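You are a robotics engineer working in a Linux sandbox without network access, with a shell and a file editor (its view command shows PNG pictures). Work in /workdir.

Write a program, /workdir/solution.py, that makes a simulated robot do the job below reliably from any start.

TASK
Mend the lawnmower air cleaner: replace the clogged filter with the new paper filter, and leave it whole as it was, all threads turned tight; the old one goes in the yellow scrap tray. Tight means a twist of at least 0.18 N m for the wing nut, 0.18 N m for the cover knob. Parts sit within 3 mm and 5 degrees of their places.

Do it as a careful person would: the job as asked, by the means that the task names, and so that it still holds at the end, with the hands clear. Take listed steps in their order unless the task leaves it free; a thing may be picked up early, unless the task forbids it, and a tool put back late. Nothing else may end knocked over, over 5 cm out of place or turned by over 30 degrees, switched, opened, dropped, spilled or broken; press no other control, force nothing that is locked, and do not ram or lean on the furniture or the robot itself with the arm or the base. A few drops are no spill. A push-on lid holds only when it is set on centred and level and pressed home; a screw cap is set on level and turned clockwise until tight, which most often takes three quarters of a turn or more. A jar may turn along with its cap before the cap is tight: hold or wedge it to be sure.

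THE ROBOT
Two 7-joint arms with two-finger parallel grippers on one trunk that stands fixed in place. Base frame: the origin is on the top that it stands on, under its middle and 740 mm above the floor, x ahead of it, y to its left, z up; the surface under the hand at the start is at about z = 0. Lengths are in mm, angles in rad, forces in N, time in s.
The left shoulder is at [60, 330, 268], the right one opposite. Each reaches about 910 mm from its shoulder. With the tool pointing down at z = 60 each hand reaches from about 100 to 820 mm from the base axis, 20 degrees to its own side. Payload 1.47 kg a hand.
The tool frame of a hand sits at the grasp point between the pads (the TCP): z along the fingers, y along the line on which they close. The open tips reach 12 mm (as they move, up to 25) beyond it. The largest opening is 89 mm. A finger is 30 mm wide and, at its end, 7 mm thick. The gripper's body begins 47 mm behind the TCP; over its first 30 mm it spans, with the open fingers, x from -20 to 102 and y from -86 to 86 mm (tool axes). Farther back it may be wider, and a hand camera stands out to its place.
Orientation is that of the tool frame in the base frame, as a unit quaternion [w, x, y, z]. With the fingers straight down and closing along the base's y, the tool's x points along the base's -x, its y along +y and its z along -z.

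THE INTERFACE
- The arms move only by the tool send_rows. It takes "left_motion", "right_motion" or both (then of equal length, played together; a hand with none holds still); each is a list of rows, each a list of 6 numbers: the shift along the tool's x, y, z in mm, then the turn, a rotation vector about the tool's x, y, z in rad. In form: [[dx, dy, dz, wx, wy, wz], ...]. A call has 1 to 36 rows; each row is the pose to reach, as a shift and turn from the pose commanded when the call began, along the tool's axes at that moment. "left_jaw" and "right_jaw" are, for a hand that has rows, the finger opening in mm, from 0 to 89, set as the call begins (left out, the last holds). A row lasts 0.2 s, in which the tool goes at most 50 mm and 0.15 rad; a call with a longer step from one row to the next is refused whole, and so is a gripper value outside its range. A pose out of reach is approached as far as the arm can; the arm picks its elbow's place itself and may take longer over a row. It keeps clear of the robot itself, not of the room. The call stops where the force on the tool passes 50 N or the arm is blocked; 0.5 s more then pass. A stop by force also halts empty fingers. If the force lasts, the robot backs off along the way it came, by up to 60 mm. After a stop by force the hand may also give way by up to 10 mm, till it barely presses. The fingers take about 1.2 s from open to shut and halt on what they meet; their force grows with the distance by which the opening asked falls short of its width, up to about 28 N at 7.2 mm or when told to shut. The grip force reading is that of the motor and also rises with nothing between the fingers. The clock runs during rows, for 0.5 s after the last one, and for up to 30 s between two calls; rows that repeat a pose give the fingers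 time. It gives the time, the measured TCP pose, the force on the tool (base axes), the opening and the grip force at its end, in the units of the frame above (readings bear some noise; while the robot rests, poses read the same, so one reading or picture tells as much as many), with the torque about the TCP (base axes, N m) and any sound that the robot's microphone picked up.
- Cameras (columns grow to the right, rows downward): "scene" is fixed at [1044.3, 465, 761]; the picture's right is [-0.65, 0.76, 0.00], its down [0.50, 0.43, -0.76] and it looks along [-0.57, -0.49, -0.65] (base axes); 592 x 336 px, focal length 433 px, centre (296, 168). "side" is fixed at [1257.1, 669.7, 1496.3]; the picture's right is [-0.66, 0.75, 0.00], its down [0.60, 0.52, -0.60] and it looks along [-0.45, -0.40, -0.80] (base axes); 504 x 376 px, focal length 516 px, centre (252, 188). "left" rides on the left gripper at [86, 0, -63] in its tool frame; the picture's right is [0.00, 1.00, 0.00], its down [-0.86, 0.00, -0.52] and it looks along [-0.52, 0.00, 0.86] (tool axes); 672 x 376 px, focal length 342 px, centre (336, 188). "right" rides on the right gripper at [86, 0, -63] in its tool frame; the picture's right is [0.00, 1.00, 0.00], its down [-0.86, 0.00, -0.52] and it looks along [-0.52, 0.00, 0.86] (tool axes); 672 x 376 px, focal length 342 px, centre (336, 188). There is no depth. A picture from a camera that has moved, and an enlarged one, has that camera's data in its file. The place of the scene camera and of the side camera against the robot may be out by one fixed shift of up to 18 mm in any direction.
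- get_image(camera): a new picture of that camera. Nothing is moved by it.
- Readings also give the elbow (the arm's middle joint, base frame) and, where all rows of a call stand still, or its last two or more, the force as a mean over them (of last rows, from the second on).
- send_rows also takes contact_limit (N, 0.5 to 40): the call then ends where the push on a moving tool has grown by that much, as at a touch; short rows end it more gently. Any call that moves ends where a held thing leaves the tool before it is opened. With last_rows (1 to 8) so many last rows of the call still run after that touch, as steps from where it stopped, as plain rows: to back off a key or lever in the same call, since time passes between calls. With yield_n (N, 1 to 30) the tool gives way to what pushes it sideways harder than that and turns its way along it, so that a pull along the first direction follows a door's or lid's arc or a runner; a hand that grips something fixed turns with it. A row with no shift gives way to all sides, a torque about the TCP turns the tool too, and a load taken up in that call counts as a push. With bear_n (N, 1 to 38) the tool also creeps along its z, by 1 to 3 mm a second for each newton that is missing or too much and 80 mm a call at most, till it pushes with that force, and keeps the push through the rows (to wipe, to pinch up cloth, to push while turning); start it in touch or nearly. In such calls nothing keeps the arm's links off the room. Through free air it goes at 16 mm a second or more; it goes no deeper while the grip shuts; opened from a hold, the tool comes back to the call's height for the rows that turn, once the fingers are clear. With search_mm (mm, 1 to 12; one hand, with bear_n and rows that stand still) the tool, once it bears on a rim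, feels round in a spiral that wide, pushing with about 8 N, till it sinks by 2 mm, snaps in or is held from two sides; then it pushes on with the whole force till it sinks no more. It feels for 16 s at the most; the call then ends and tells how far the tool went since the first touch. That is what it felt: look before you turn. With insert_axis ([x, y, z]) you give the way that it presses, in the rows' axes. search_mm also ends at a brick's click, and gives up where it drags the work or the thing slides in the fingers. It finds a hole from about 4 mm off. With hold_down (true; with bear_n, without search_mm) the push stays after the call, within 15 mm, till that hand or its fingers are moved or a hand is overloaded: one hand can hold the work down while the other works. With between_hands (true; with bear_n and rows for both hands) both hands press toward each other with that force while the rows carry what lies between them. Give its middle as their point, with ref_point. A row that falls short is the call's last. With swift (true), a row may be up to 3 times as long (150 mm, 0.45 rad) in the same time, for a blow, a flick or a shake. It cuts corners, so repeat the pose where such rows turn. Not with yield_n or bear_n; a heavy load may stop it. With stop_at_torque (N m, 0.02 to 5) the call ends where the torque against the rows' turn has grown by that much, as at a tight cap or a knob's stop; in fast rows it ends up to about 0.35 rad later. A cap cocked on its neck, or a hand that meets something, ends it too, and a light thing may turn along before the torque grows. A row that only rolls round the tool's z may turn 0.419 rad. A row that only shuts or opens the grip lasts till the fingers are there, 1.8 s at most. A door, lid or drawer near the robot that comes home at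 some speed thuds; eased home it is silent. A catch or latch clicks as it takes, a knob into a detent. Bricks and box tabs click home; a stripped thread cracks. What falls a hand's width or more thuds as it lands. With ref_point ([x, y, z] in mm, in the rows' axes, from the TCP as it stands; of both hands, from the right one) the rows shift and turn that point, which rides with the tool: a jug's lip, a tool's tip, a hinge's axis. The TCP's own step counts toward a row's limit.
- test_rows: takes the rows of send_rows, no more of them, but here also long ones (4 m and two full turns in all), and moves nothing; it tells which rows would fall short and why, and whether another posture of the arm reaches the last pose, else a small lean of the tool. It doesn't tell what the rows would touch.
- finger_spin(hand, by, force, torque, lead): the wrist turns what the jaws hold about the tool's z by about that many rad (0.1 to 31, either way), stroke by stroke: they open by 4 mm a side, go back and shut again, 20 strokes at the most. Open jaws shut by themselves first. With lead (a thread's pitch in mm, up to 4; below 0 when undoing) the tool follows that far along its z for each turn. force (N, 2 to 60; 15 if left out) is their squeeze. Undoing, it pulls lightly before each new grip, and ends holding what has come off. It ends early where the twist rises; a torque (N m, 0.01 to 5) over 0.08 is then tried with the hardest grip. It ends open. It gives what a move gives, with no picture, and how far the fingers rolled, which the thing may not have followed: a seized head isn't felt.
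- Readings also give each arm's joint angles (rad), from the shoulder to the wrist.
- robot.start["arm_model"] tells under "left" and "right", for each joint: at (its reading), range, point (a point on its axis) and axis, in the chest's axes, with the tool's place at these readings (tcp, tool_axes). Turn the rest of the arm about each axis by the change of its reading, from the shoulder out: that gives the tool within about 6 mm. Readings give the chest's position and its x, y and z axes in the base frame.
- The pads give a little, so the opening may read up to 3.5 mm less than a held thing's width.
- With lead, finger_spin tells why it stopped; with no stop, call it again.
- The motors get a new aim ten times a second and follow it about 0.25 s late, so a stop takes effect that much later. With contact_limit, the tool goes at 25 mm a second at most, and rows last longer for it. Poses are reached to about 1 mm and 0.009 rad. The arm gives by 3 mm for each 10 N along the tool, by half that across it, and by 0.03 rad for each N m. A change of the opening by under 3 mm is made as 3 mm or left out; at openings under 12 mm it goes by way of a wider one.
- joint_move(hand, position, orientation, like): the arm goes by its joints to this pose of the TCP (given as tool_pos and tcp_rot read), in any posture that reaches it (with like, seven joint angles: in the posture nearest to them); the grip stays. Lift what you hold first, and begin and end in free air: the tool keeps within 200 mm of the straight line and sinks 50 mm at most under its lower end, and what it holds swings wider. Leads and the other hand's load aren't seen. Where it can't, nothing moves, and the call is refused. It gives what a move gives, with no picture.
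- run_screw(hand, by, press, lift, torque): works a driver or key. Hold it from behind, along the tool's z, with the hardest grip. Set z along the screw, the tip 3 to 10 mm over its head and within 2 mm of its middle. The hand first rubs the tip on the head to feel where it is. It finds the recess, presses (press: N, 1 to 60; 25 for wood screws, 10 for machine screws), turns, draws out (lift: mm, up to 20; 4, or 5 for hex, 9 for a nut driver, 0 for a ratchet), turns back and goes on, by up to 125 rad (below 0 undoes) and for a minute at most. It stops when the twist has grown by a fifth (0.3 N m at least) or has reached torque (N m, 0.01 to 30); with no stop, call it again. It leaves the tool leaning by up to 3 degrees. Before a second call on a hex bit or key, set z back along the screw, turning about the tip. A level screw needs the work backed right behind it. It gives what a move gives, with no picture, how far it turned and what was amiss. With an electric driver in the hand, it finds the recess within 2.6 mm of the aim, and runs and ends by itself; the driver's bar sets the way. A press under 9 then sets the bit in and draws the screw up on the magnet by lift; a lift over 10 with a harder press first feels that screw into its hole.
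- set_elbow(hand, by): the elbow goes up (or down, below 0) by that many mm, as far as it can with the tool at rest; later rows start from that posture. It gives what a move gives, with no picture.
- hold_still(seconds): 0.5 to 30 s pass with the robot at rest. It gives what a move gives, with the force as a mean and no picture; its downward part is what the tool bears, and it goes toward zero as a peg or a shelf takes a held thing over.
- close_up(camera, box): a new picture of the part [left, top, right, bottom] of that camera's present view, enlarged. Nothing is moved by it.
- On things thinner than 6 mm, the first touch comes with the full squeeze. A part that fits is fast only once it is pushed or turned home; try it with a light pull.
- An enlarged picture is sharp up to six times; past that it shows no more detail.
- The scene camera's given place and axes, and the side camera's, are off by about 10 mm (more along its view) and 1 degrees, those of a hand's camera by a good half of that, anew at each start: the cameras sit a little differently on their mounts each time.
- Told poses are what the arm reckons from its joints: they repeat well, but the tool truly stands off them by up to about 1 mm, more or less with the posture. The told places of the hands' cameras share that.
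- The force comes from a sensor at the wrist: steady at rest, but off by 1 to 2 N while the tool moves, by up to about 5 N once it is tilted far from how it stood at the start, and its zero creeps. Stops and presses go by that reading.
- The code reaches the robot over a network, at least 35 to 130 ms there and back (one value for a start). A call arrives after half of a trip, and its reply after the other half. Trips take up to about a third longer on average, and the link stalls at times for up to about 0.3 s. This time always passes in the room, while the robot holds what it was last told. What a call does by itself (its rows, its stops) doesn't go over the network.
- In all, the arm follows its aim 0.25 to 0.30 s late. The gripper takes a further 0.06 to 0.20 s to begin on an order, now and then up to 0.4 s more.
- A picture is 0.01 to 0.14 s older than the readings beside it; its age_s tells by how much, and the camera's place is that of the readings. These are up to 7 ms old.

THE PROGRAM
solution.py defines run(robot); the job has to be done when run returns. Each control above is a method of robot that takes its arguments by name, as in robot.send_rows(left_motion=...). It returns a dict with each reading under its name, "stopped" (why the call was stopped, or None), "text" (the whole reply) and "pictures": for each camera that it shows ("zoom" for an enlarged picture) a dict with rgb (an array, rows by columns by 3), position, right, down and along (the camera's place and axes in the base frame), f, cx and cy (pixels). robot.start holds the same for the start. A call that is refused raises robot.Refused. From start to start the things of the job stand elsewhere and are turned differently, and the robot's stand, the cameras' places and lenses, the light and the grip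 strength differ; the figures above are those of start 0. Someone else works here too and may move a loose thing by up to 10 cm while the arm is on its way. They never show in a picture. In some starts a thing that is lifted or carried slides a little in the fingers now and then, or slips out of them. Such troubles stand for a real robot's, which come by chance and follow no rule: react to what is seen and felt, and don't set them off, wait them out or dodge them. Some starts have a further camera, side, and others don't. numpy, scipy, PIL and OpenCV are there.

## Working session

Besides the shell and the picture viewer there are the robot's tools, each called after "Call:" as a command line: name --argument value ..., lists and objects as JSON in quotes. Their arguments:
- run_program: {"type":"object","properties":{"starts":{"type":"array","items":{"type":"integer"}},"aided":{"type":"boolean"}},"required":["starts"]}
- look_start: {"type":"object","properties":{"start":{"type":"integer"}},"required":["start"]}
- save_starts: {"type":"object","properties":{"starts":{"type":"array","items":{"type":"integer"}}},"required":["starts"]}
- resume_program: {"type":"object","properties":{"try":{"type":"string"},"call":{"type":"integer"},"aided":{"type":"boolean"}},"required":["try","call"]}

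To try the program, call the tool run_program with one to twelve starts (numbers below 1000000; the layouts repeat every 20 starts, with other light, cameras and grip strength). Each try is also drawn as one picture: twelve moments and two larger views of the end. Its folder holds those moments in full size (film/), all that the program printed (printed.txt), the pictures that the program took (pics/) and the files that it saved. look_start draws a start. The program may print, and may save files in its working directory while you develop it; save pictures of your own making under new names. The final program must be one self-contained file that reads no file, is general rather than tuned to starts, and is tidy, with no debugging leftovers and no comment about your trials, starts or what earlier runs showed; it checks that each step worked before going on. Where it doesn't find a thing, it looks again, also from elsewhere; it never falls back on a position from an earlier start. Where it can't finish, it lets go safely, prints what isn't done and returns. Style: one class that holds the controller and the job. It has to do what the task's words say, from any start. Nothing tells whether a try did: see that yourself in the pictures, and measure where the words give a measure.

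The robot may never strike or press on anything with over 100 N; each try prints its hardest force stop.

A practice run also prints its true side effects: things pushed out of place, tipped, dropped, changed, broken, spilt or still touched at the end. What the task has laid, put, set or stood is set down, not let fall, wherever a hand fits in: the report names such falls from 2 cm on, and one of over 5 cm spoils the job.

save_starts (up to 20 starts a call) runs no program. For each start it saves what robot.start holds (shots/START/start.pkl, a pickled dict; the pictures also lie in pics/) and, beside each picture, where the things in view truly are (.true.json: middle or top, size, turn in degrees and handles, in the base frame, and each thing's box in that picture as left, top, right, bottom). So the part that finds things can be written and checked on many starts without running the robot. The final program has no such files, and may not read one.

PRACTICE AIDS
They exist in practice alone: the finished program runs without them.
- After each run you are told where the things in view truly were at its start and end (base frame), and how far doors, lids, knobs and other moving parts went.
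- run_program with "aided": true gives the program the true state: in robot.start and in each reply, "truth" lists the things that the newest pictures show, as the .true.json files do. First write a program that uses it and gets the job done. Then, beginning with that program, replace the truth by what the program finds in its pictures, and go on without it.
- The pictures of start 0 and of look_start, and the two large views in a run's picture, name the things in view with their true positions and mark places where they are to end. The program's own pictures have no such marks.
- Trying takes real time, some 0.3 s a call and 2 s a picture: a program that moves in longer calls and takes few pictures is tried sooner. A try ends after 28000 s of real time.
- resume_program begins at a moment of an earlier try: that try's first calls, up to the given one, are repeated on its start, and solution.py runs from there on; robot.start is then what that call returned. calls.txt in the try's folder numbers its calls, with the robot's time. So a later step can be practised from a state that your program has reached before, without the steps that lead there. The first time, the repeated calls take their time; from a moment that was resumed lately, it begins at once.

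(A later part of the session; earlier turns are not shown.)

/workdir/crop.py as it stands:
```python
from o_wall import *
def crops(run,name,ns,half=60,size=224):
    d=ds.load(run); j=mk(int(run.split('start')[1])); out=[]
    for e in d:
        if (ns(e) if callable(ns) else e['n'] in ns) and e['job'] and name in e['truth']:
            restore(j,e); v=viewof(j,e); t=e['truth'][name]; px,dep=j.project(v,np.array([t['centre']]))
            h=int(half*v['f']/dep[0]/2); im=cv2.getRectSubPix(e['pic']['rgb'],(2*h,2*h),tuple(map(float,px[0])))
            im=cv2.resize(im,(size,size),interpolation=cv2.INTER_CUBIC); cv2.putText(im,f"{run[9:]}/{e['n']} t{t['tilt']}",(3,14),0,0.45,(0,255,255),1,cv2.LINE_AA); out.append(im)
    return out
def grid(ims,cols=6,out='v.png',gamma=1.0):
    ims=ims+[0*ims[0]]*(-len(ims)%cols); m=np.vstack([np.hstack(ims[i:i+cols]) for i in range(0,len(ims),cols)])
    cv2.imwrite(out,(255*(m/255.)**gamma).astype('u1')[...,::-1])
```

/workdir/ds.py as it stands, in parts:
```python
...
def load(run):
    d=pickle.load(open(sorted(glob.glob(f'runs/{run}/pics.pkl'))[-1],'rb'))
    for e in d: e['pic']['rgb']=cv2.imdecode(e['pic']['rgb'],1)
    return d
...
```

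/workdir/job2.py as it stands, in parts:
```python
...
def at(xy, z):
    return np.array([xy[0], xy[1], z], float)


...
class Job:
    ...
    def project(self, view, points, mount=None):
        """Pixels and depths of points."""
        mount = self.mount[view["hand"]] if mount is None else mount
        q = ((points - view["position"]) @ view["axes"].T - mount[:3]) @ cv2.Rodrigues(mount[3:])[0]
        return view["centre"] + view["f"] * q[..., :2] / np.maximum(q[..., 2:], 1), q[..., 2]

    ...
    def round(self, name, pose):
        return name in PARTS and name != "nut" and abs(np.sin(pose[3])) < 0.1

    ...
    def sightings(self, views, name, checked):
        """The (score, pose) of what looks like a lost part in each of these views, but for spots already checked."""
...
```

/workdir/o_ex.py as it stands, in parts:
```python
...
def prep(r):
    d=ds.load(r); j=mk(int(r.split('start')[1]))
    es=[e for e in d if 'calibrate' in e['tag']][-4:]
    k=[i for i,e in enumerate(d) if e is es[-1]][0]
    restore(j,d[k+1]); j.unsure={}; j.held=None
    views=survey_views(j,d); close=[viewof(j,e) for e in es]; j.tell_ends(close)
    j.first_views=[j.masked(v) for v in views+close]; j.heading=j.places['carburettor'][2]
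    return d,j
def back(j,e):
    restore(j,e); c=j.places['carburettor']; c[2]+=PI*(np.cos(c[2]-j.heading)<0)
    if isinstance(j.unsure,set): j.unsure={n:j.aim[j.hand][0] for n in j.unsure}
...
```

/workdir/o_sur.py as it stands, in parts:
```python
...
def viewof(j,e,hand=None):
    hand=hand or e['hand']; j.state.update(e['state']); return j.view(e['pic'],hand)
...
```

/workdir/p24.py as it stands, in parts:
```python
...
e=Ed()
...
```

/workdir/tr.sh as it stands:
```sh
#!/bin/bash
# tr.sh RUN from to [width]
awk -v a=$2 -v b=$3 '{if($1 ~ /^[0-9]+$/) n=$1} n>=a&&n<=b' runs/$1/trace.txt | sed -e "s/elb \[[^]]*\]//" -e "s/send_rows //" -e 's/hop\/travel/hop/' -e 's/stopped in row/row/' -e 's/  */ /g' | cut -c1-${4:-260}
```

```bash
cd /workdir && cat > t_f.py <<'EOF'
from crop import *
import glob,os
ims=[]
for r in sorted(os.listdir('runs')):
    if not os.path.exists(f'runs/{r}/pics.pkl') or int(r[:3])<28: continue
    t=open(f'runs/{r}/trace.txt').read()
    if 'NOTE new filter' in t and ('filter' in t and 'look_around' in t):
        d=ds.load(r)
        L=[(e['n'],n,e['truth'][n]['tilt']) for e in d if e['job'] and 'look_around' in e['tag'] for n in e['job']['unsure'] if 'filter' in n and n in e['truth']]
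        if L: print(r,[(a,b[0],c) for a,b,c in L[::3]])
ims=crops('050_start209','new filter',lambda e:800<e['n']<925 and ('look_around' in e['tag'] or 'locate' in e['tag']),half=90,size=216)
grid(ims,6,gamma=0.7)
EOF
python t_f.py
```

```text
033_start127 [(198, 'n', 13), (210, 'n', 13)]
038_start3 [(177, 'n', 90), (216, 'n', 90), (241, 'n', 0), (264, 'n', 0)]
050_start209 [(821, 'n', 90), (830, 'n', 90), (839, 'n', 90), (863, 'n', 0), (890, 'n', 90), (913, 'n', 180)]
```

View /workdir/v.png

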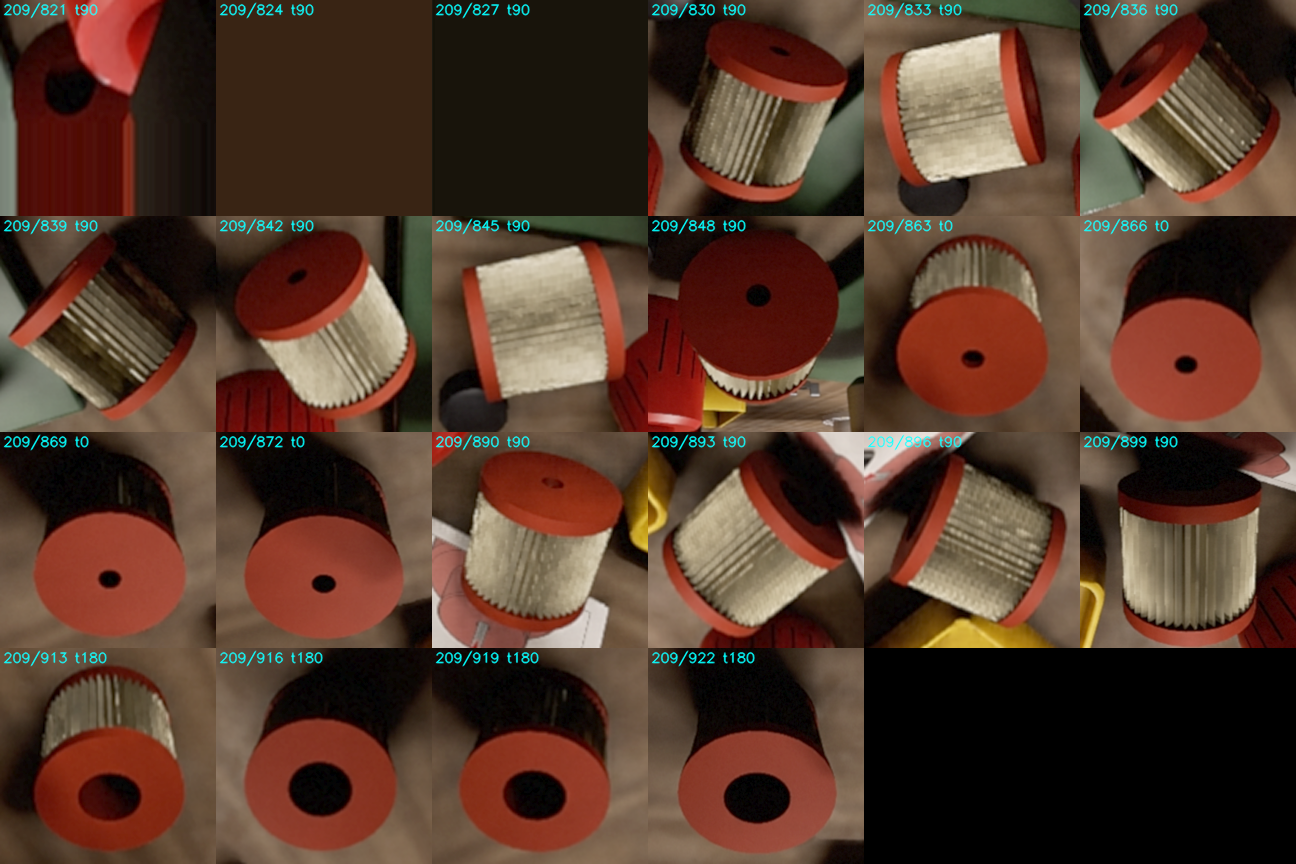

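```bash
cd /workdir && ./tr.sh 050_start201 185 260 200 | grep -v "test_rows\|/hop " | cut -c1-200; cat > t_f.py <<'EOF'
from crop import *
ims=crops('050_start201','nut',lambda e:186<e['n']<345,half=110,size=216)
grid(ims[:36],6,gamma=0.6)
EOF
python t_f.py
```

```text
TROUBLE slip
186 448.3 l recover/jaws [415.3 43.6 218.6] lean 0.0 q [-0. 1.1 2.1] F [-0.4, -0.1, -0.7] Tz 0.0 w 0.0 nut in-hand [ 27. -41. 190.] tilt 90 yaw 38.0 
187 452.9 hold_still l recover [415.3 43.6 218.6] lean 0.0 q [-0. 1.1 2.1] F [-0.4, -0.1, -0.8] Tz 0.0 w 0.0 nut in-hand [ 27. -41. 190.] tilt 90 yaw 38.0 
188 454.6 l recover/jaws [415.3 43.6 218.6] lean 0.0 q [-0. 1.1 2.1] F [-0.2, 0.0, -0.7] Tz 0.0 w 46.4 None 
189 get_image fit/examine/examine/look taken
191 get_image on_stud/view_carburettor/look_at_stud/look taken
 NOTE carburettor 0.59 0.26 d[-0.6 0.4] h272/-88.0 tip0.0 z0 | 0.59 0.26 d[-0.6 0.4] h272/-88.0 tip0.0 z0
193 get_image on_stud/view_carburettor/look_at_stud/look taken
 NOTE carburettor 0.58 0.28 d[-1.2 0.2] h272/-88.0 tip0.0 z0 | 0.58 0.28 d[-1.1 0.2] h272/-88.0 tip0.0 z0
 NOTE nut -1.00 0.11 d[-23.2 -16.8] h-6/38.0 tip0.0 z137
 NOTE nut 0.25 0.07 d[-85.3 39.1] h-2/38.0 tip0.0 z12 | 0.28 0.12 d[-84.6 40.4] h182/38.0 tip1.6 z12 | 0.31 0.14 d[-85.2 51.3] h1/38.0 tip-1.6 z12 | 0.21 0.06 d[-77.9 50. ] h166/38.0 tip-1.6 z12
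 NOTE nut 0.08 0.11 d[ 247.4 -153.4] h46/38.0 tip0.0 z0 | -0.02 0.04 d[ 255.6 -159.9] h282/38.0 tip1.6 z0 | -0.08 0.06 d[ 248.1 -151.2] h108/38.0 tip3.1 z0 | -0.06 0.01 d[ 242. -146.5] h219/38.0 tip-1
 NOTE nut 0.04 0.09 d[8.9 3.6] h87/38.0 tip0.0 z12 | -0.04 0.08 d[ 4.7 -2.8] h40/38.0 tip1.6 z12 | -0.07 0.07 d[ 7.2 -3.7] h149/38.0 tip-1.6 z12 | -0.04 0.07 d[13.6 -7.1] h-14/38.0 tip3.1 z12
 NOTE nut -0.23 0.14 d[ 12.6 -68.4] h-15/38.0 tip0.0 z12 | -0.17 0.07 d[ 5.5 -67.4] h219/38.0 tip-1.6 z12 | -0.03 0.10 d[ 3.4 -78.6] h135/38.0 tip1.6 z12 | -0.04 0.09 d[ 5.2 -75.4] h305/38.0 tip-1.6 z
 NOTE nut 0.13 0.01 d[ 332. -201.5] h26/38.0 tip0.0 z0 | 0.13 0.02 d[ 323.4 -198. ] h282/38.0 tip1.6 z0 | 0.13 0.02 d[ 323.3 -198.1] h282/38.0 tip1.6 z0 | 0.13 0.00 d[ 335.1 -201.8] h69/38.0 tip3.1 z0
196 get_image sightings/<genexpr>/tour/look taken
 NOTE nut -0.18 0.00 d[227.1 272. ] h124/38.0 tip0.0 z0 | -0.17 0.03 d[228. 266.4] h233/38.0 tip1.6 z0 | -0.01 0.02 d[222.4 275. ] h-3/38.0 tip-1.6 z0 | -0.02 0.04 d[229.9 274.2] h316/38.0 tip-1.6 z0
 NOTE nut 0.15 0.00 d[273.9 314.3] h130/38.0 tip0.0 z0 | 0.13 0.01 d[262.5 303.8] h236/38.0 tip1.6 z0 | 0.13 0.00 d[272.2 307.5] h224/38.0 tip1.6 z0 | 0.00 0.02 d[263.2 314.3] h111/38.0 tip3.1 z0
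 NOTE nut 0.07 0.10 d[ 460.1 -189.9] h135/38.0 tip1.6 z0 | 0.07 0.11 d[ 460.3 -189.9] h136/38.0 tip1.6 z0 | 0.06 0.10 d[ 459.8 -191.8] h-5/38.0 tip-1.6 z0 | 0.11 0.09 d[ 455.6 -208.3] h357/38.0 tip2.3
 NOTE nut 0.12 0.16 d[-238.7 190. ] h8/38.0 tip0.0 z0 | 0.11 0.17 d[-235.8 190.5] h25/38.0 tip3.1 z0 | 0.11 0.11 d[-235.8 191.7] h103/38.0 tip-1.6 z0 | 0.11 0.16 d[-242.1 192.3] h281/38.0 tip1.6 z0
 NOTE nut -0.03 0.16 d[ 23.6 209. ] h-15/38.0 tip0.0 z0 | -0.07 0.22 d[ 22. 217.] h-15/38.0 tip-1.6 z0 | -0.03 0.13 d[ 18.1 224.3] h57/38.0 tip-1.6 z0 | -0.09 0.18 d[ 20.7 209.5] h24/38.0 tip3.1 z0
199 get_image sightings/<genexpr>/tour/look taken
 NOTE nut 0.36 0.11 d[ -77.5 -104.3] h13/38.0 tip0.0 z12 | 0.27 0.14 d[-79.7 -95.5] h351/38.0 tip1.6 z12 | 0.19 0.13 d[-79.7 -95.9] h-9/38.0 tip1.6 z12 | 0.20 0.14 d[-75.1 -95. ] h340/38.0 tip2.3 z12
 NOTE nut 0.14 0.00 d[-66.1 -60.3] h24/38.0 tip0.0 z12 | 0.11 0.00 d[-56.7 -60. ] h140/38.0 tip-1.6 z12 | 0.11 0.00 d[-52.6 -60.4] h286/38.0 tip1.6 z12 | 0.11 0.03 d[-76.8 -64.8] h68/38.0 tip1.6 z12
 NOTE nut 0.12 0.07 d[16.2 -6. ] h23/38.0 tip0.0 z12 | 0.02 0.06 d[ 9.8 -14.2] h10/38.0 tip1.6 z12 | 0.01 0.09 d[18.4 -1.8] h302/38.0 tip1.6 z12 | -0.02 0.06 d[12.8 -6. ] h57/38.0 tip3.1 z12
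202 get_image sightings/<genexpr>/tour/look taken
 NOTE nut 0.26 0.06 d[-85.4 46.2] h1/38.0 tip0.0 z12 | 0.22 0.07 d[-84.7 48.7] h-11/38.0 tip1.6 z12 | 0.20 0.10 d[-84.7 44.3] h-17/38.0 tip-1.6 z12 | 0.13 0.06 d[-84.5 49.8] h193/38.0 tip-1.6 z12
 NOTE nut -0.14 0.10 d[ 4.7 -59. ] h125/38.0 tip0.0 z12 | -0.21 0.11 d[ 2.6 -61.2] h124/38.0 tip3.1 z12 | -0.15 0.10 d[ 8. -67.6] h232/38.0 tip-1.6 z12 | -0.10 0.10 d[ 9.6 -68.1] h41/38.0 tip1.6 z12
 NOTE nut 0.15 0.08 d[-77.6 -87.1] h-37/38.0 tip0.0 z12 | 0.12 0.05 d[-70.3 -87.6] h270/38.0 tip-1.6 z12 | 0.35 0.09 d[-79.8 -90.9] h194/38.0 tip-1.6 z12 | 0.12 0.09 d[-73.4 -97.2] h17/38.0 tip1.6 z12
 NOTE nut -0.00 0.07 d[ 248.4 -151.2] h89/38.0 tip0.0 z0 | 0.04 0.06 d[ 249.2 -157.2] h282/38.0 tip1.6 z0 | 0.00 0.00 d[ 254.3 -157.7] h234/38.0 tip2.3 z0 | 0.00 0.00 d[ 259.7 -160.3] h234/38.0 tip2.3
 NOTE nut 0.16 0.00 d[ 296.9 -177.4] h64/38.0 tip0.0 z0 | 0.14 0.00 d[ 301.3 -180. ] h234/38.0 tip2.3 z0 | 0.13 0.02 d[ 305.5 -178.7] h277/38.0 tip1.6 z0 | 0.13 0.00 d[ 290.9 -172.3] h46/38.0 tip-1.6 
205 get_image sightings/<genexpr>/tour/look taken
 NOTE nut 0.28 0.17 d[ 22.9 180.3] h13/38.0 tip-1.6 z4 | 0.30 0.18 d[ 25.1 181.9] h12/38.0 tip-1.6 z0 | 0.29 0.18 d[ 25.5 181.3] h373/38.0 tip-1.6 z0 | 0.26 0.16 d[ 26.5 177.9] h-10/38.0 tip0.0 z4
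 NOTE nut 0.42 0.16 d[ 29.2 218.6] h11/38.0 tip0.0 z0 | 0.42 0.19 d[ 23.1 208.8] h12/38.0 tip-1.6 z4 | 0.42 0.16 d[ 28.7 215.9] h21/38.0 tip0.0 z4 | 0.40 0.17 d[ 22.8 221.5] h12/38.0 tip-1.6 z4
 NOTE nut -0.02 0.00 d[247.6 280.1] h104/38.0 tip0.0 z0 | -0.19 0.03 d[252.1 278.9] h220/38.0 tip1.6 z0 | -0.18 0.00 d[260.2 284. ] h277/38.0 tip1.6 z0 | -0.04 0.00 d[250.5 283.2] h111/38.0 tip2.3 z0
 NOTE nut -0.01 0.11 d[-258.7 275.1] h38/38.0 tip-1.6 z0 | 0.13 0.15 d[-246.2 256.8] h69/38.0 tip0.0 z0 | -0.02 0.14 d[-251.5 258.3] h315/38.0 tip1.6 z0 | -0.03 0.17 d[-256.5 261.8] h116/38.0 tip-1.6 
208 get_image examine/examine/look_around/look taken
212 get_image examine/examine/look_around/look taken
215 get_image examine/examine/look_around/look taken
 NOTE nut 0.20 0.17 d[ 27.2 175.2] h12/38.0 tip-1.6 z4 | 0.41 0.18 d[ 29.1 207.7] h12/38.0 tip-1.6 z0 | 0.19 0.17 d[ 29.4 181.8] h12/38.0 tip-1.6 z0 | 0.21 0.16 d[ 29.3 175.2] h166/38.0 tip1.6 z0 | 0.
218 get_image fetch/pick/locate/look taken
 NOTE nut -0.12 0.16 d[ 24.6 214.5] h17/38.0 tip-1.6 z0 | -0.12 0.16 d[ 24.6 206.6] h19/38.0 tip-1.6 z0
 NOTE nut 
221 get_image examine/examine/look_around/look taken
224 get_image examine/examine/look_around/look taken
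227 get_image examine/examine/look_around/look taken
 NOTE nut 0.19 0.17 d[ 27.6 175.8] h153/38.0 tip1.6 z0 | 0.19 0.16 d[ 27.4 175.4] h153/38.0 tip1.6 z0 | 0.19 0.17 d[ 26.3 178.5] h164/38.0 tip1.6 z4 | 0.38 0.14 d[ 26.5 206.3] h165/38.0 tip1.6 z4 | 0.
230 551.2 l fit/fetch/pick/travel [398. 256. 70.6] lean 0.6 q [-0.8 0.9 2.4] F [-0.7, 0.9, -0.5] Tz -0.09 w 23.1 None 
231 555.1 l fit/fetch/pick/slide [405. 281.2 33.6] lean 0.6 q [-0.9 0.8 2.5] F [-0.6, 1.2, -0.5] Tz -0.1 w 23.1 None 
232 556.5 l fetch/pick/shut/jaws [405.1 280.7 33.4] lean 0.6 q [-0.9 0.8 2.5] F [-1.3, 0.7, 0.4] Tz -0.13 w 2.9 None 
 MOVED old filter [462. 269. 30.] [459. 253. 30.]
 MOVED tray [458. 270. 18.] [454. 256. 18.]
TROUBLE the grip missed the nut
233 558.2 l recover/jaws [405.1 280.7 33.4] lean 0.6 q [-0.9 0.8 2.5] F [-0.9, 1.1, -0.2] Tz -0.1 w 46.0 None 
 MOVED old filter [459. 253. 30.] [475. 254. 30.]
234 561.3 l recover [395.7 247.6 83.3] lean 0.6 q [-0.8 0.9 2.4] F [-0.6, 1.2, -0.4] Tz -0.09 w 46.0 None 
238 get_image examine/examine/look_around/look taken
242 get_image examine/examine/look_around/look taken
245 get_image examine/examine/look_around/look taken
 NOTE nut 0.14 0.17 d[ 26.1 174.3] h146/38.0 tip0.0 z0 | 0.18 0.17 d[ 23.8 176. ] h148/38.0 tip1.6 z0 | 0.11 0.17 d[ 23.6 179.5] h-9/38.0 tip-1.6 z0 | 0.11 0.17 d[ 23.6 179.5] h350/38.0 tip-1.6 z0 | 0
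248 595.4 l fit/fetch/pick/travel [393.4 295.6 72.2] lean 0.3 q [-0.1 0.2 -0.4] F [-0.9, -0.3, 0.3] Tz 0.02 w 53.6 None 
249 597.6 l fit/fetch/pick/slide [398.9 293.2 56.3] lean 0.3 q [ 0. 0.1 -0.5] F [-0.8, -0.1, 0.5] Tz 0.01 w 53.6 None row 8 (left hand): the force on the tool changed by as much as was asked; the comm
TROUBLE the fingers touched something on the way to the nut
250 600.7 l recover [382.2 301.7 112.7] lean 0.3 q [-0.2 0.4 -0.4] F [-0.8, -0.2, 0.0] Tz 0.01 w 53.6 None 
253 get_image examine/examine/look_around/look taken
256 get_image examine/examine/look_around/look taken
259 get_image examine/examine/look_around/look taken
 NOTE nut -0.01 0.11 d[ 22.9 177.6] h157/38.0 tip0.0 z0 | -0.06 0.11 d[ 33.6 217.3] h166/38.0 tip0.0 z4 | -0.00 0.14 d[ 26.6 182.6] h-5/38.0 tip-1.6 z4 | -0.01 0.13 d[ 27.6 178.4] h-5/38.0 tip-1.6 z0 
 NOTE nut 0.33 0.13 d[111. 168.] h22/38.0 tip0.0 z4 | 0.25 0.12 d[124.1 175.4] h154/38.0 tip1.6 z4 | 0.24 0.14 d[121.1 170.6] h153/38.0 tip-1.6 z4 | 0.25 0.19 d[109.7 168.6] h229/38.0 tip1.6 z4
 NOTE nut 0.37 0.08 d[113.5 255.6] h50/38.0 tip1.6 z4 | 0.35 0.10 d[118.3 241.2] h44/38.0 tip0.0 z4 | 0.35 0.08 d[118.3 248.3] h237/38.0 tip-1.6 z4 | 0.33 0.14 d[125.2 248.3] h255/38.0 tip2.3 z4
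 NOTE nut 0.23 0.16 d[-4.5 69.6] h77/38.0 tip1.6 z0 | 0.17 0.22 d[-5.3 83.6] h375/38.0 tip1.6 z0 | 0.17 0.21 d[-6.5 82.3] h272/38.0 tip-1.6 z0 | 0.17 0.21 d[-7.6 70.3] h65/38.0 tip2.3 z0
 NOTE nut 0.08 0.10 d[ 1.1 196.4] h182/38.0 tip-1.6 z0 | 0.05 0.09 d[2.000e-01 2.006e+02] h343/38.0 tip2.3 z0 | 0.05 0.08 d[ 0.5 189.9] h339/38.0 tip1.6 z0 | 0.05 0.06 d[ -3. 191.1] h120/38.0 tip0.0 z
 NOTE nut 0.28 0.08 d[109.6 166.5] h362/38.0 tip-1.6 z4 | 0.24 0.08 d[112.4 163.4] h40/38.0 tip-1.6 z4 | 0.26 0.09 d[102.5 162.8] h160/38.0 tip0.0 z4 | 0.24 0.09 d[110.3 165.8] h215/38.0 tip1.6 z4
 NOTE nut 0.27 0.18 d[ 27.5 178.4] h-5/38.0 tip-1.6 z0 | 0.27 0.20 d[ 26.6 182.8] h-5/38.0 tip-1.6 z4 | 0.22 0.18 d[ 24.2 173.5] h355/38.0 tip-1.6 z4 | 0.24 0.18 d[ 26.9 184.8] h166/38.0 tip0.0 z0
 NOTE nut 0.47 0.10 d[119.5 165.8] h139/38.0 tip0.0 z4 | 0.41 0.12 d[115. 162.2] h320/38.0 tip-1.6 z4 | 0.40 0.12 d[114.2 161.2] h320/38.0 tip-1.6 z4 | 0.38 0.13 d[119.6 162.9] h164/38.0 tip1.6 z4
```

View /workdir/v.png

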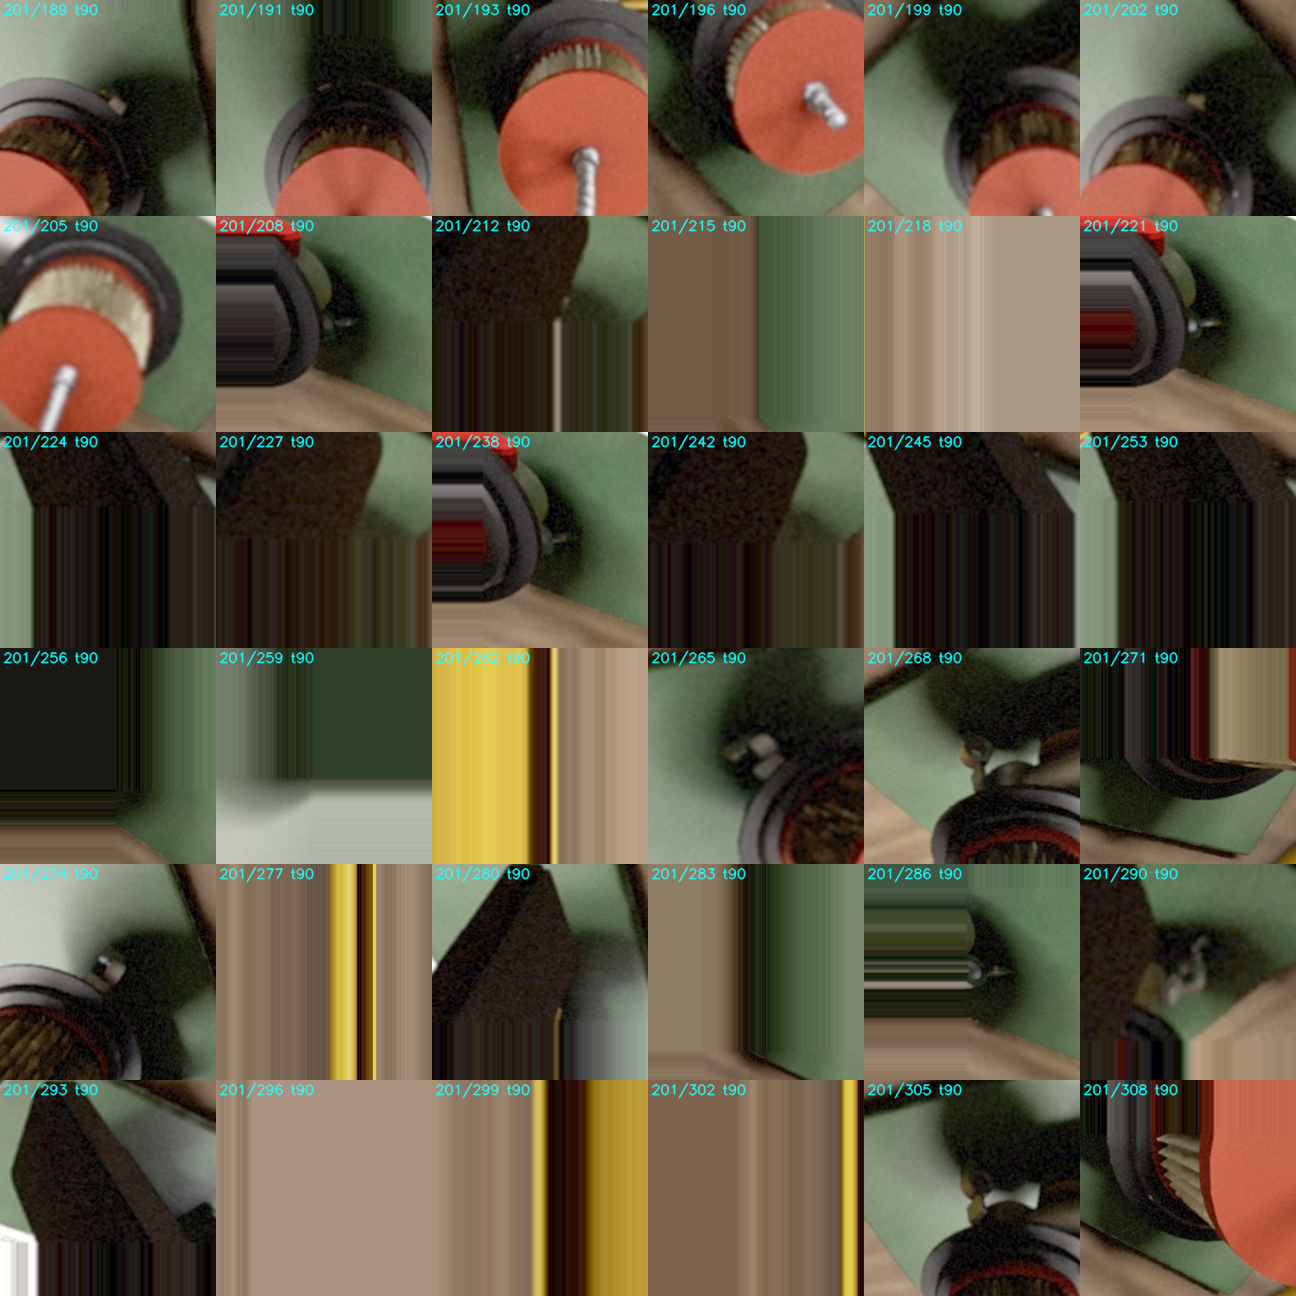

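```bash
cd /workdir && grep -n "MOVED knob" runs/050_start209/trace.txt | head -5; ./tr.sh 050_start209 66 600 2000 | grep "NOTE knob" | awk -F'd\\[' '{split($2,a,"]"); split(a[1],b," "); if (b[1]*b[1]+b[2]*b[2]<900) print}' | cut -c1-170 | head -30; cat > t_f.py <<'EOF'
from crop import *
ims=crops('050_start209','knob',lambda e:66<e['n']<600 and 'knob' in e['now'],half=130,size=216)
print(len(ims)); grid(ims[::max(1,len(ims)//24)][:24],6,gamma=0.6)
EOF
python t_f.py
```

```text
1124:   MOVED knob [245. -48. 172.] [ 429. -248.   10.]
1412:   MOVED knob [ 381. -109.   10.] [ 402. -125.   10.]
 NOTE knob -1.00 0.09 d[ 2.5 10.2] h0/-160.0 tip0.0 z158
 NOTE knob 0.14 0.06 d[ 5.8 27.3] h50/-160.0 tip0.4 z12 | 0.12 0.05 d[ 8.4 25.9] h230/-160.0 tip0.4 z12 | 0.12 0.06 d[ 8.1 26.8] h80/-160.0 tip0.4 z12 | 0.12 0.04 d[ 9.8 
 NOTE knob 0.08 0.00 d[ -1.1 -25.9] h0/-160.0 tip0.0 z12 | -0.03 0.02 d[-16.8 -53.8] h207/-160.0 tip0.4 z12 | -0.04 0.00 d[ -5.9 -46.2] h285/-160.0 tip0.4 z12 | -0.04 0.0
 NOTE knob 0.20 0.08 d[ 4.1 27.6] h22/-160.0 tip0.4 z12 | 0.20 0.08 d[ 4.6 27.6] h26/-160.0 tip0.4 z12 | 0.14 0.06 d[14.8 25.8] h-0/-160.0 tip0.0 z12 | 0.14 0.08 d[ 6.2 2
 NOTE knob 0.05 0.09 d[5.9 7.5] h282/-160.0 tip1.6 z12 | 0.05 0.09 d[6.1 6.9] h279/-160.0 tip1.6 z12 | -0.02 0.05 d[13.5 15.5] h-0/-160.0 tip0.0 z12 | -0.00 0.05 d[ 9.4 1
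 NOTE knob 0.02 0.08 d[4. 7.1] h104/-160.0 tip1.6 z12 | 0.01 0.06 d[6.4 7. ] h319/-160.0 tip0.4 z12 | 0.00 0.06 d[ 6.9 10.2] h62/-160.0 tip1.6 z12 | 0.01 0.07 d[5.8 7.9] 
 NOTE knob -0.02 0.08 d[-15.8 -6. ] h197/-160.0 tip1.6 z12 | -0.02 0.08 d[-11.2 -10.8] h143/-160.0 tip1.6 z12 | -0.02 0.07 d[-13.7 -0.9] h26/-160.0 tip1.6 z12 | -0.02 0.0
 NOTE knob 0.20 0.11 d[ 3.1 13.8] h348/-160.0 tip0.4 z12 | 0.20 0.10 d[ 4.2 16.6] h-18/-160.0 tip0.4 z12 | 0.16 0.09 d[25.8 17.2] h0/-160.0 tip0.0 z12 | 0.14 0.09 d[7.6 9
 NOTE knob 0.21 0.06 d[12.5 20.4] h218/-160.0 tip1.6 z12 | 0.21 0.04 d[17.5 10.7] h-0/-160.0 tip0.0 z12 | 0.19 0.06 d[11.2 21.7] h-9/-160.0 tip1.6 z12 | 0.18 0.04 d[16.8 
 NOTE knob 0.14 0.09 d[15.4 22.9] h0/-160.0 tip0.0 z12 | 0.14 0.08 d[ 6.9 22.6] h60/-160.0 tip0.4 z12 | 0.13 0.11 d[ 6.1 26.2] h160/-160.0 tip1.6 z12 | 0.13 0.08 d[ 9.7 2
 NOTE knob 0.17 0.03 d[27.5 -2.3] h133/-160.0 tip0.4 z12 | 0.17 0.03 d[28.2 -0.6] h116/-160.0 tip0.4 z12 | 0.17 0.07 d[30.1 -5.3] h158/-160.0 tip1.6 z12 | 0.17 0.05 d[32.
 NOTE knob 0.22 0.02 d[27.7 1.9] h311/-160.0 tip1.6 z12 | 0.22 0.04 d[29.4 -4.1] h145/-160.0 tip0.4 z12 | 0.22 0.04 d[30.4 -6. ] h144/-160.0 tip1.6 z12 | 0.21 0.03 d[31.7
 NOTE knob 0.14 0.08 d[27.6 -7.4] h243/-160.0 tip1.6 z12 | 0.13 0.08 d[30.4 -5.7] h-11/-160.0 tip1.6 z12 | 0.13 0.09 d[27.4 -7.5] h245/-160.0 tip1.6 z12 | 0.12 0.07 d[24.
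 NOTE knob 0.23 0.03 d[27.6 -6.4] h95/-160.0 tip0.4 z12 | 0.21 0.04 d[29.5 -6.3] h105/-160.0 tip1.6 z12 | 0.21 0.03 d[30.1 -7.3] h213/-160.0 tip0.4 z12 | 0.21 0.04 d[28.8
 NOTE knob 0.18 0.05 d[28.4 -4.7] h163/-160.0 tip1.6 z12 | 0.18 0.05 d[28.4 -4.7] h163/-160.0 tip1.6 z12 | 0.17 0.10 d[37.5 -3.1] h89/-160.0 tip0.4 z12 | 0.17 0.06 d[21.2
 NOTE knob -1.00 0.07 d[ 2.7 10.2] h0/-160.0 tip0.0 z158
 NOTE knob 0.11 0.06 d[ 23.6 -10.5] h181/-160.0 tip1.6 z12 | 0.11 0.07 d[ 25.8 -10.7] h345/-160.0 tip1.6 z12 | 0.11 0.07 d[26. -9.3] h-15/-160.0 tip1.6 z12 | 0.09 0.05 d[
 NOTE knob 0.19 0.03 d[27.9 -1.6] h129/-160.0 tip0.4 z12 | 0.19 0.03 d[25.9 -4.8] h136/-160.0 tip0.4 z12 | 0.18 0.04 d[31. -4.] h165/-160.0 tip0.4 z12 | 0.18 0.04 d[30.9 
 NOTE knob 0.14 0.09 d[ 23.9 -11.1] h155/-160.0 tip0.4 z12 | 0.14 0.08 d[ 23.6 -11.5] h154/-160.0 tip0.4 z12 | 0.14 0.07 d[26.2 -5.9] h79/-160.0 tip1.6 z12 | 0.14 0.08 d[
 NOTE knob 0.24 0.03 d[26.4 4. ] h135/-160.0 tip1.6 z12 | 0.24 0.04 d[33.8 -4. ] h166/-160.0 tip1.6 z12 | 0.23 0.04 d[36. -4.7] h-13/-160.0 tip1.6 z12 | 0.23 0.02 d[29.2 
 NOTE knob 0.01 0.10 d[18.3 14.5] h0/-160.0 tip0.0 z12 | -0.01 0.09 d[15. 18.9] h253/-160.0 tip0.4 z12 | 0.02 0.09 d[20.2 24.7] h215/-160.0 tip1.6 z12 | 0.03 0.09 d[21.8 
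 NOTE knob 0.14 0.06 d[ 9.7 11. ] h236/-160.0 tip0.4 z12 | 0.13 0.06 d[8. 9.8] h348/-160.0 tip1.6 z12 | 0.13 0.07 d[ 6.1 11.2] h171/-160.0 tip1.6 z12 | 0.13 0.07 d[ 8.3 1
 NOTE knob 0.15 0.11 d[14.8 23.7] h0/-160.0 tip0.0 z12 | 0.14 0.12 d[ 5.6 26.2] h162/-160.0 tip1.6 z12 | 0.14 0.08 d[ 9.1 22.9] h178/-160.0 tip0.4 z12 | 0.13 0.10 d[ 3.3 
 NOTE knob -0.01 0.08 d[8.6 2.3] h247/-160.0 tip1.6 z12 | -0.01 0.09 d[9.4 3.8] h251/-160.0 tip1.6 z12 | -0.00 0.06 d[8.6 7. ] h340/-160.0 tip0.4 z12 | -0.01 0.07 d[9.5 5
 NOTE knob 0.07 0.10 d[-17.9 5.2] h210/-160.0 tip1.6 z12 | -0.01 0.16 d[-13.1 0. ] h270/-160.0 tip1.6 z12 | -0.01 0.14 d[-14.4 2.2] h90/-160.0 tip1.6 z12 | -0.01 0.07 d[-
 NOTE knob 0.17 0.05 d[ 7.4 13.6] h302/-160.0 tip0.4 z12 | 0.15 0.04 d[5.1 6.9] h91/-160.0 tip1.6 z12 | 0.15 0.05 d[5.3 6.9] h89/-160.0 tip1.6 z12 | 0.14 0.04 d[6.7 7.7] 
 NOTE knob 0.09 0.00 d[ -0.6 -26.7] h0/-160.0 tip0.0 z12 | -0.00 0.11 d[-12.5 -8.4] h314/-160.0 tip0.4 z12 | -0.08 0.10 d[ -6.8 -14. ] h319/-160.0 tip1.6 z12 | -0.02 0.13
 NOTE knob 0.18 0.14 d[-0.5 2.5] h276/-29.0 tip1.6 z0 | 0.18 0.17 d[-3.3 -2.9] h8/-29.0 tip1.6 z0 | 0.18 0.17 d[-5.9 -3.2] h186/-29.0 tip1.6 z0 | 0.17 0.11 d[-2.7 7.1] h1
 NOTE knob 0.14 0.16 d[-10.2 3.5] h13/-29.0 tip1.6 z0 | 0.14 0.16 d[-13.8 3.2] h268/-29.0 tip0.4 z0 | 0.13 0.17 d[-8.6 5. ] h115/-29.0 tip1.6 z0 | 0.13 0.13 d[-8.6 2.9] h
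 NOTE knob 0.34 0.30 d[-2.3 -4.6] h0/-29.0 tip0.0 z0 | 0.34 0.17 d[-4.9 6.9] h283/-29.0 tip0.4 z0 | 0.32 0.20 d[-0.1 2.7] h216/-29.0 tip0.4 z0 | 0.32 0.16 d[-5.2 9.2] h11Traceback (most recent call last):
  File "/workdir/t_f.py", line 2, in <module>
    ims=crops('050_start209','knob',lambda e:66<e['n']<600 and 'knob' in e['now'],half=130,size=216)
  File "/workdir/crop.py", line 7, in crops
    h=int(half*v['f']/dep[0]/2); im=cv2.getRectSubPix(e['pic']['rgb'],(2*h,2*h),tuple(map(float,px[0])))
                                    ~~~~~~~~~~~~~~~~~^^^^^^^^^^^^^^^^^^^^^^^^^^^^^^^^^^^^^^^^^^^^^^^^^^^
cv2.error: OpenCV(4.12.0) /io/opencv/modules/core/src/matrix.cpp:246: error: (-215:Assertion failed) s >= 0 in function 'setSize'
```

View /workdir/v.png

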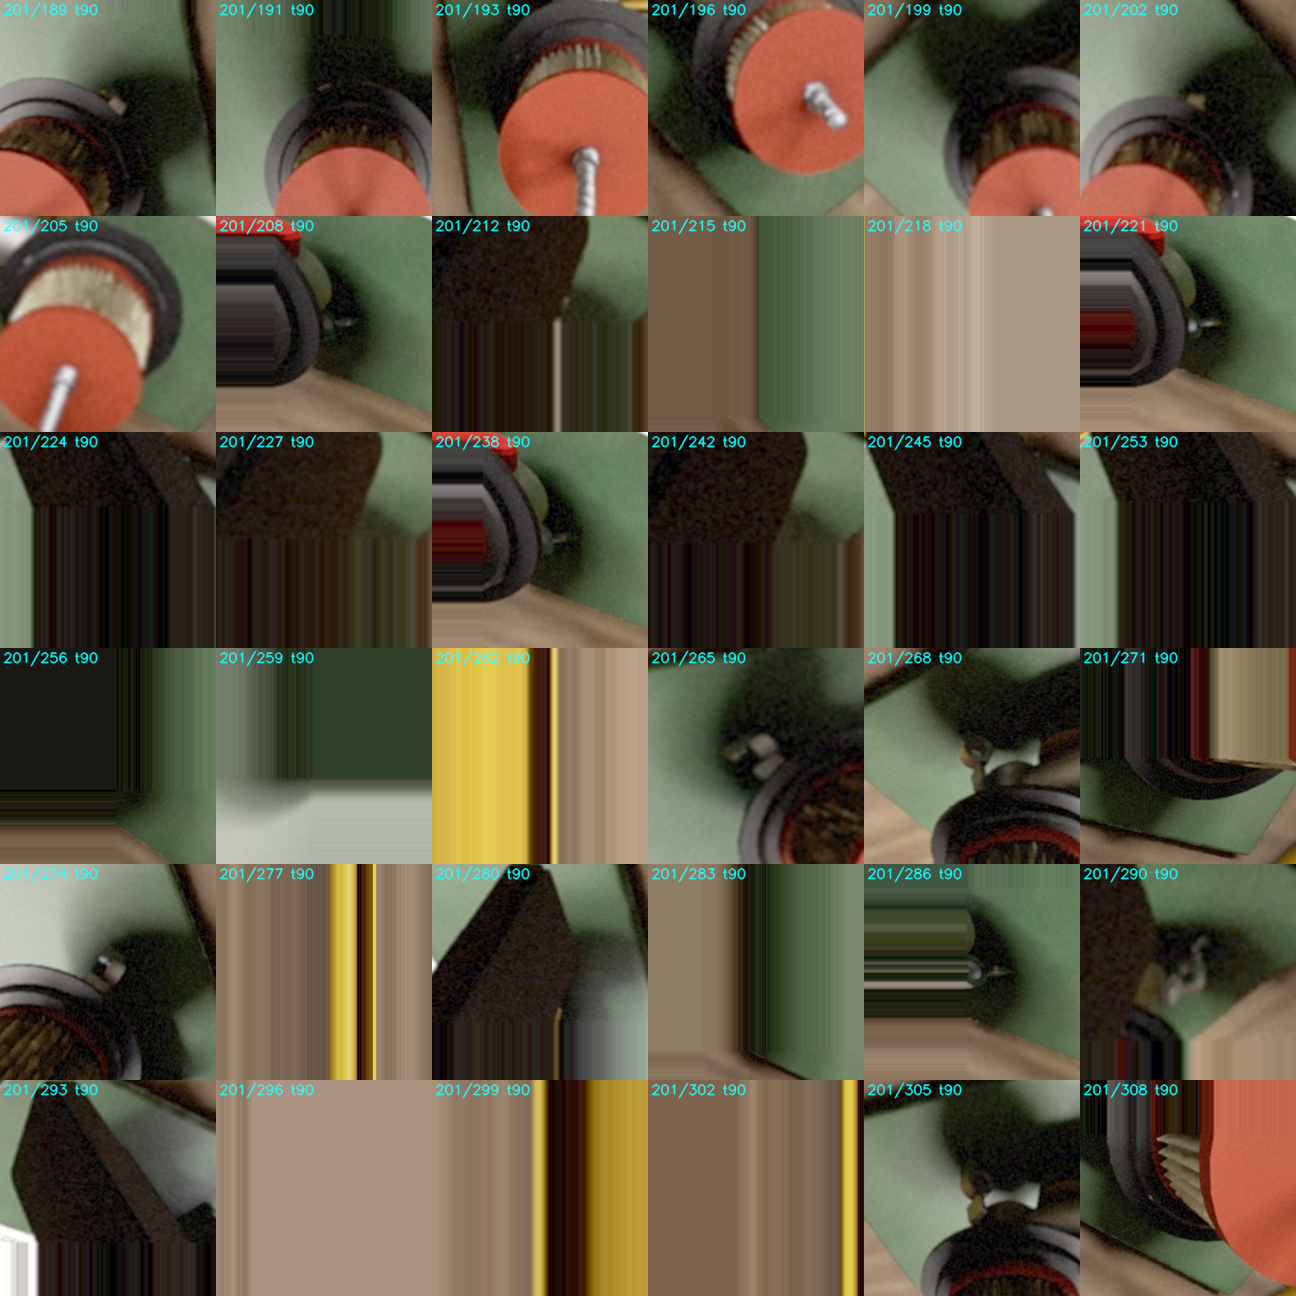

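```bash
cd /workdir && ./tr.sh 050_start209 66 600 400 | awk '/^[0-9]+ [0-9.]+ (l|r|joint_move) /{last=$0} /get_image/{n=split(last,a,"["); tag=$3; sub(/.*\/(examine|<genexpr>)\//,"",tag); printf "%s %s %s [%s\n",$1,substr(last,index(last," ")+7,3),tag,substr(a[2],1,20)} /TROUBLE|MOVED/{print}' | awk '{k=$3; if(k ~ /look_around/){c++; if(c%3==1) print; } else print}' | head -90
```

```text
66  look [
68 l v on_stud/view_carburettor/look_at_stud/look [242.2 -27.5 227.9] l
71 l < tour/look [314.2 -73.9 320.1] l
74 l e look_around/look [ 180.2 -119. 210.2] 
77 l e look_around/look [ 17. -97.3 160.2] le
80 l e look_around/look [ 276.9 -197.1 210.4]
83 l e look_around/look [150.3 18.7 119. ] le
86 l e look_around/look [133.5 14.1 119.9] le
89 l e look_around/look [167.6 48.6 119.4] le
92 l e look_around/look [150.4 45. 119.8] lea
95 l e look_around/look [183.9 35. 120.5] lea
98 l e look_around/look [175.5 73.4 120. ] le
101 l e look_around/look [ 83.2 -98.3 120.2] l
104 l e look_around/look [ 99.3 -102.3 120.1] 
107 l e look_around/look [ 72.2 -72.2 159.9] l
110 l e look_around/look [ 95.4 112.8 120. ] l
113 l e look_around/look [ 82.5 81.9 120.1] le
116 l e look_around/look [ 66.1 108.8 119.8] l
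119 l e look_around/look [ 81.9 121.3 120.1] l
122 l e look_around/look [ 52. 122.8 119.9] le
125 l e look_around/look [114.8 130.8 119.6] l
128 l e look_around/look [112.4 93.7 119.6] le
131 l e look_around/look [115. -63.2 160.5] le
139 l e look_around/look [133.4 58.7 120.1] le
142 l e look_around/look [301.1 -98.9 159.8] l
145 l e look_around/look [323.5 -56.3 210.4] l
148 l e look_around/look [ 342.1 -164.2 160.2]
151 l e look_around/look [442.6 170.9 121.1] l
154 l e look_around/look [429.1 152.8 120.3] l
157 l e look_around/look [427.9 188.2 120.7] l
160 l e look_around/look [432. 222.4 120.8] le
163 l e look_around/look [431.8 187.7 120.9] l
166 l e look_around/look [445.7 205.2 120.4] l
169 l e look_around/look [440.6 119.6 120.9] l
172 l e look_around/look [428.9 93. 120. ] lea
175 l e look_around/look [425.5 129.8 119.7] l
178 l e look_around/look [ 378.7 -142.7 119.8]
181 l e look_around/look [ 336.5 -122.3 120.2]
185 l e look_around/look [321.1 -52.6 210. ] l
TROUBLE a pose was out of reach
197 l e look_around/look [ 19.2 -102.1 121.3] 
200 l e look_around/look [ 115.8 -102.1 160.5]
214 l e look_around/look [ -21.8 -108.1 120.6]
217 l < tour/look [314.5 -74.1 319.8] l
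220 l < tour/look [314.2 -73.3 319.9] l
223 l < tour/look [313.9 -74.3 319.9] l
226 l e look_around/look [128.9 -73.2 119.6] l
229 l e look_around/look [ 95.5 -63.6 119.7] l
232 l e look_around/look [125.7 -51.6 120.9] l
235 l e look_around/look [160.9 118.1 120. ] l
238 l e look_around/look [126. 112.7 119.7] le
241 l e look_around/look [151.8 133.5 119.8] l
244 l e look_around/look [160.1 38.2 120.1] le
247 l e look_around/look [124.2 42.8 120.5] le
250 l e look_around/look [141.1 20.8 119.7] le
253 l e look_around/look [433.6 190.1 121.1] l
256 l e look_around/look [433.3 220.8 120.6] l
259 l e look_around/look [440.5 196.7 121.1] l
262 l e look_around/look [464.7 42.9 210. ] le
265 l e look_around/look [483.5 191.5 120.3] l
269 l e look_around/look [429. 57. 120.5] lean
272 l e look_around/look [ 77.4 127.8 119.5] l
275 l e look_around/look [ 48.7 129.2 119.9] l
278 l e look_around/look [110.7 137.5 119.6] l
281 l e look_around/look [ 64. 117.7 159.8] le
284 l e look_around/look [-105.6 200. 210.3] l
287 l e look_around/look [213. 201.4 209.7] le
294 l e look_around/look [ 82.7 -93.9 159.9] l
297 l e look_around/look [-116.5 -176.8 159.4]
300 l e look_around/look [ -55.1 -120.5 119.1]
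325 l e look_around/look [342.4 180.1 119.6] l
328 l e look_around/look [378.7 158.4 120.4] l
331 l e look_around/look [110.9 123. 159.1] le
334 l e look_around/look [-110.8 222.5 209.5] 
337 l e look_around/look [266. 281. 270.] lean
340 l e look_around/look [ 327.5 -103.3 209.1]
343 l e look_around/look [356.6 -33.4 159.9] l
346 l e look_around/look [ 289.4 -112. 160.1] 
349 l e look_around/look [437.3 122.3 119.1] l
352 l e look_around/look [431.2 96.4 119.8] le
355 l e look_around/look [431.1 128.4 119.6] l
358 l e look_around/look [ 378.5 -144.9 120. ]
361 l e look_around/look [ 336.5 -123.8 120. ]
365 l e look_around/look [321.1 -54.5 210. ] l
368 l e look_around/look [343. 4.6 120.1] lean
371 l e look_around/look [358.4 18.2 120.3] le
374 l e look_around/look [330.5 27.1 119.8] le
377 l e look_around/look [329.1 62.8 119.2] le
380 l e look_around/look [315.8 28.9 119.9] le
383 l e look_around/look [398.8 46.5 120.5] le
```

```bash
cd /workdir && cat o_sight.py; cat > t_fp.py <<'EOF'
from o_ex import *
run,name,lo,hi=sys.argv[1],sys.argv[2],int(sys.argv[3]),int(sys.argv[4])
d,j=prep(run); ims=[]; out=[]
for e in d:
    if not e['job'] or not lo<=e['n']<=hi or 'look_at_stud' in e['tag']: continue
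    back(j,e); j.places.pop(name,None); v=viewof(j,e)
    for s,p in j.sightings([v],name,[]):
        if s>float(sys.argv[5]): out.append((s,e['n'],p,v,e))
out.sort(key=lambda o:-o[0]); kept=[]
for s,n,p,v,e in out:
    if any(np.linalg.norm(p[:2]-q[:2])<20 for q in kept): continue
    kept.append(p)
    px,dep=j.project(v,np.array([at(p,p[4]+9)])); h=int(130*v['f']/dep[0]/2); im=cv2.getRectSubPix(e['pic']['rgb'],(2*h,2*h),tuple(map(float,px[0])))
    im=cv2.resize(im,(216,216),interpolation=cv2.INTER_CUBIC); cv2.putText(im,f"{n} {s:.2f} {p[:2].round()}",(3,14),0,0.45,(0,255,255),1,cv2.LINE_AA); cv2.circle(im,(108,108),30,(0,255,255),1); ims.append(im)
grid(ims[:18],6,gamma=0.6)
EOF
time python t_fp.py 050_start209 knob 66 190 0.45
```

```text
from o_ex import *
# sightings in every view taken while a part was lost
for r in sys.argv[1:]:
    d,j=prep(r); seen={}
    for e in d:
        if not e['job'] or not e['job']['unsure'] or 'examine' not in e['tag'] or 'look_around' in e['tag']: continue
        name=sorted(e['job']['unsure'])[0]; t=e['truth'][name]; key=(name,t['tilt'],t['yaw'])
        seen[key]=seen.get(key,0)+1
        if seen[key]>4: continue
        back(j,e); j.places.pop(name,None); j.unsure[name]=np.array(t['centre'])+(100,0,0); v=viewof(j,e); t0=time.time()
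        px,dep=j.project(v,np.array([t['centre']])); u,w=px[0]; vis=0<=u<672 and 0<=w<376 and j.masked(v,name)['seen'][int(w),int(u)]
        res=sorted(j.sightings([v],name,[]),key=lambda x:-x[0])
        print(r,e['n'],name,t['tilt'],'vis' if vis else '---',' | '.join(f"{s:.2f} {'TRUE' if np.linalg.norm(p[:2]-t['centre'][:2])<30 else np.round(p[:2])}" for s,p in res),round(time.time()-t0),flush=True)
real	0m50.524s
user	0m49.502s
sys	0m0.717s
```

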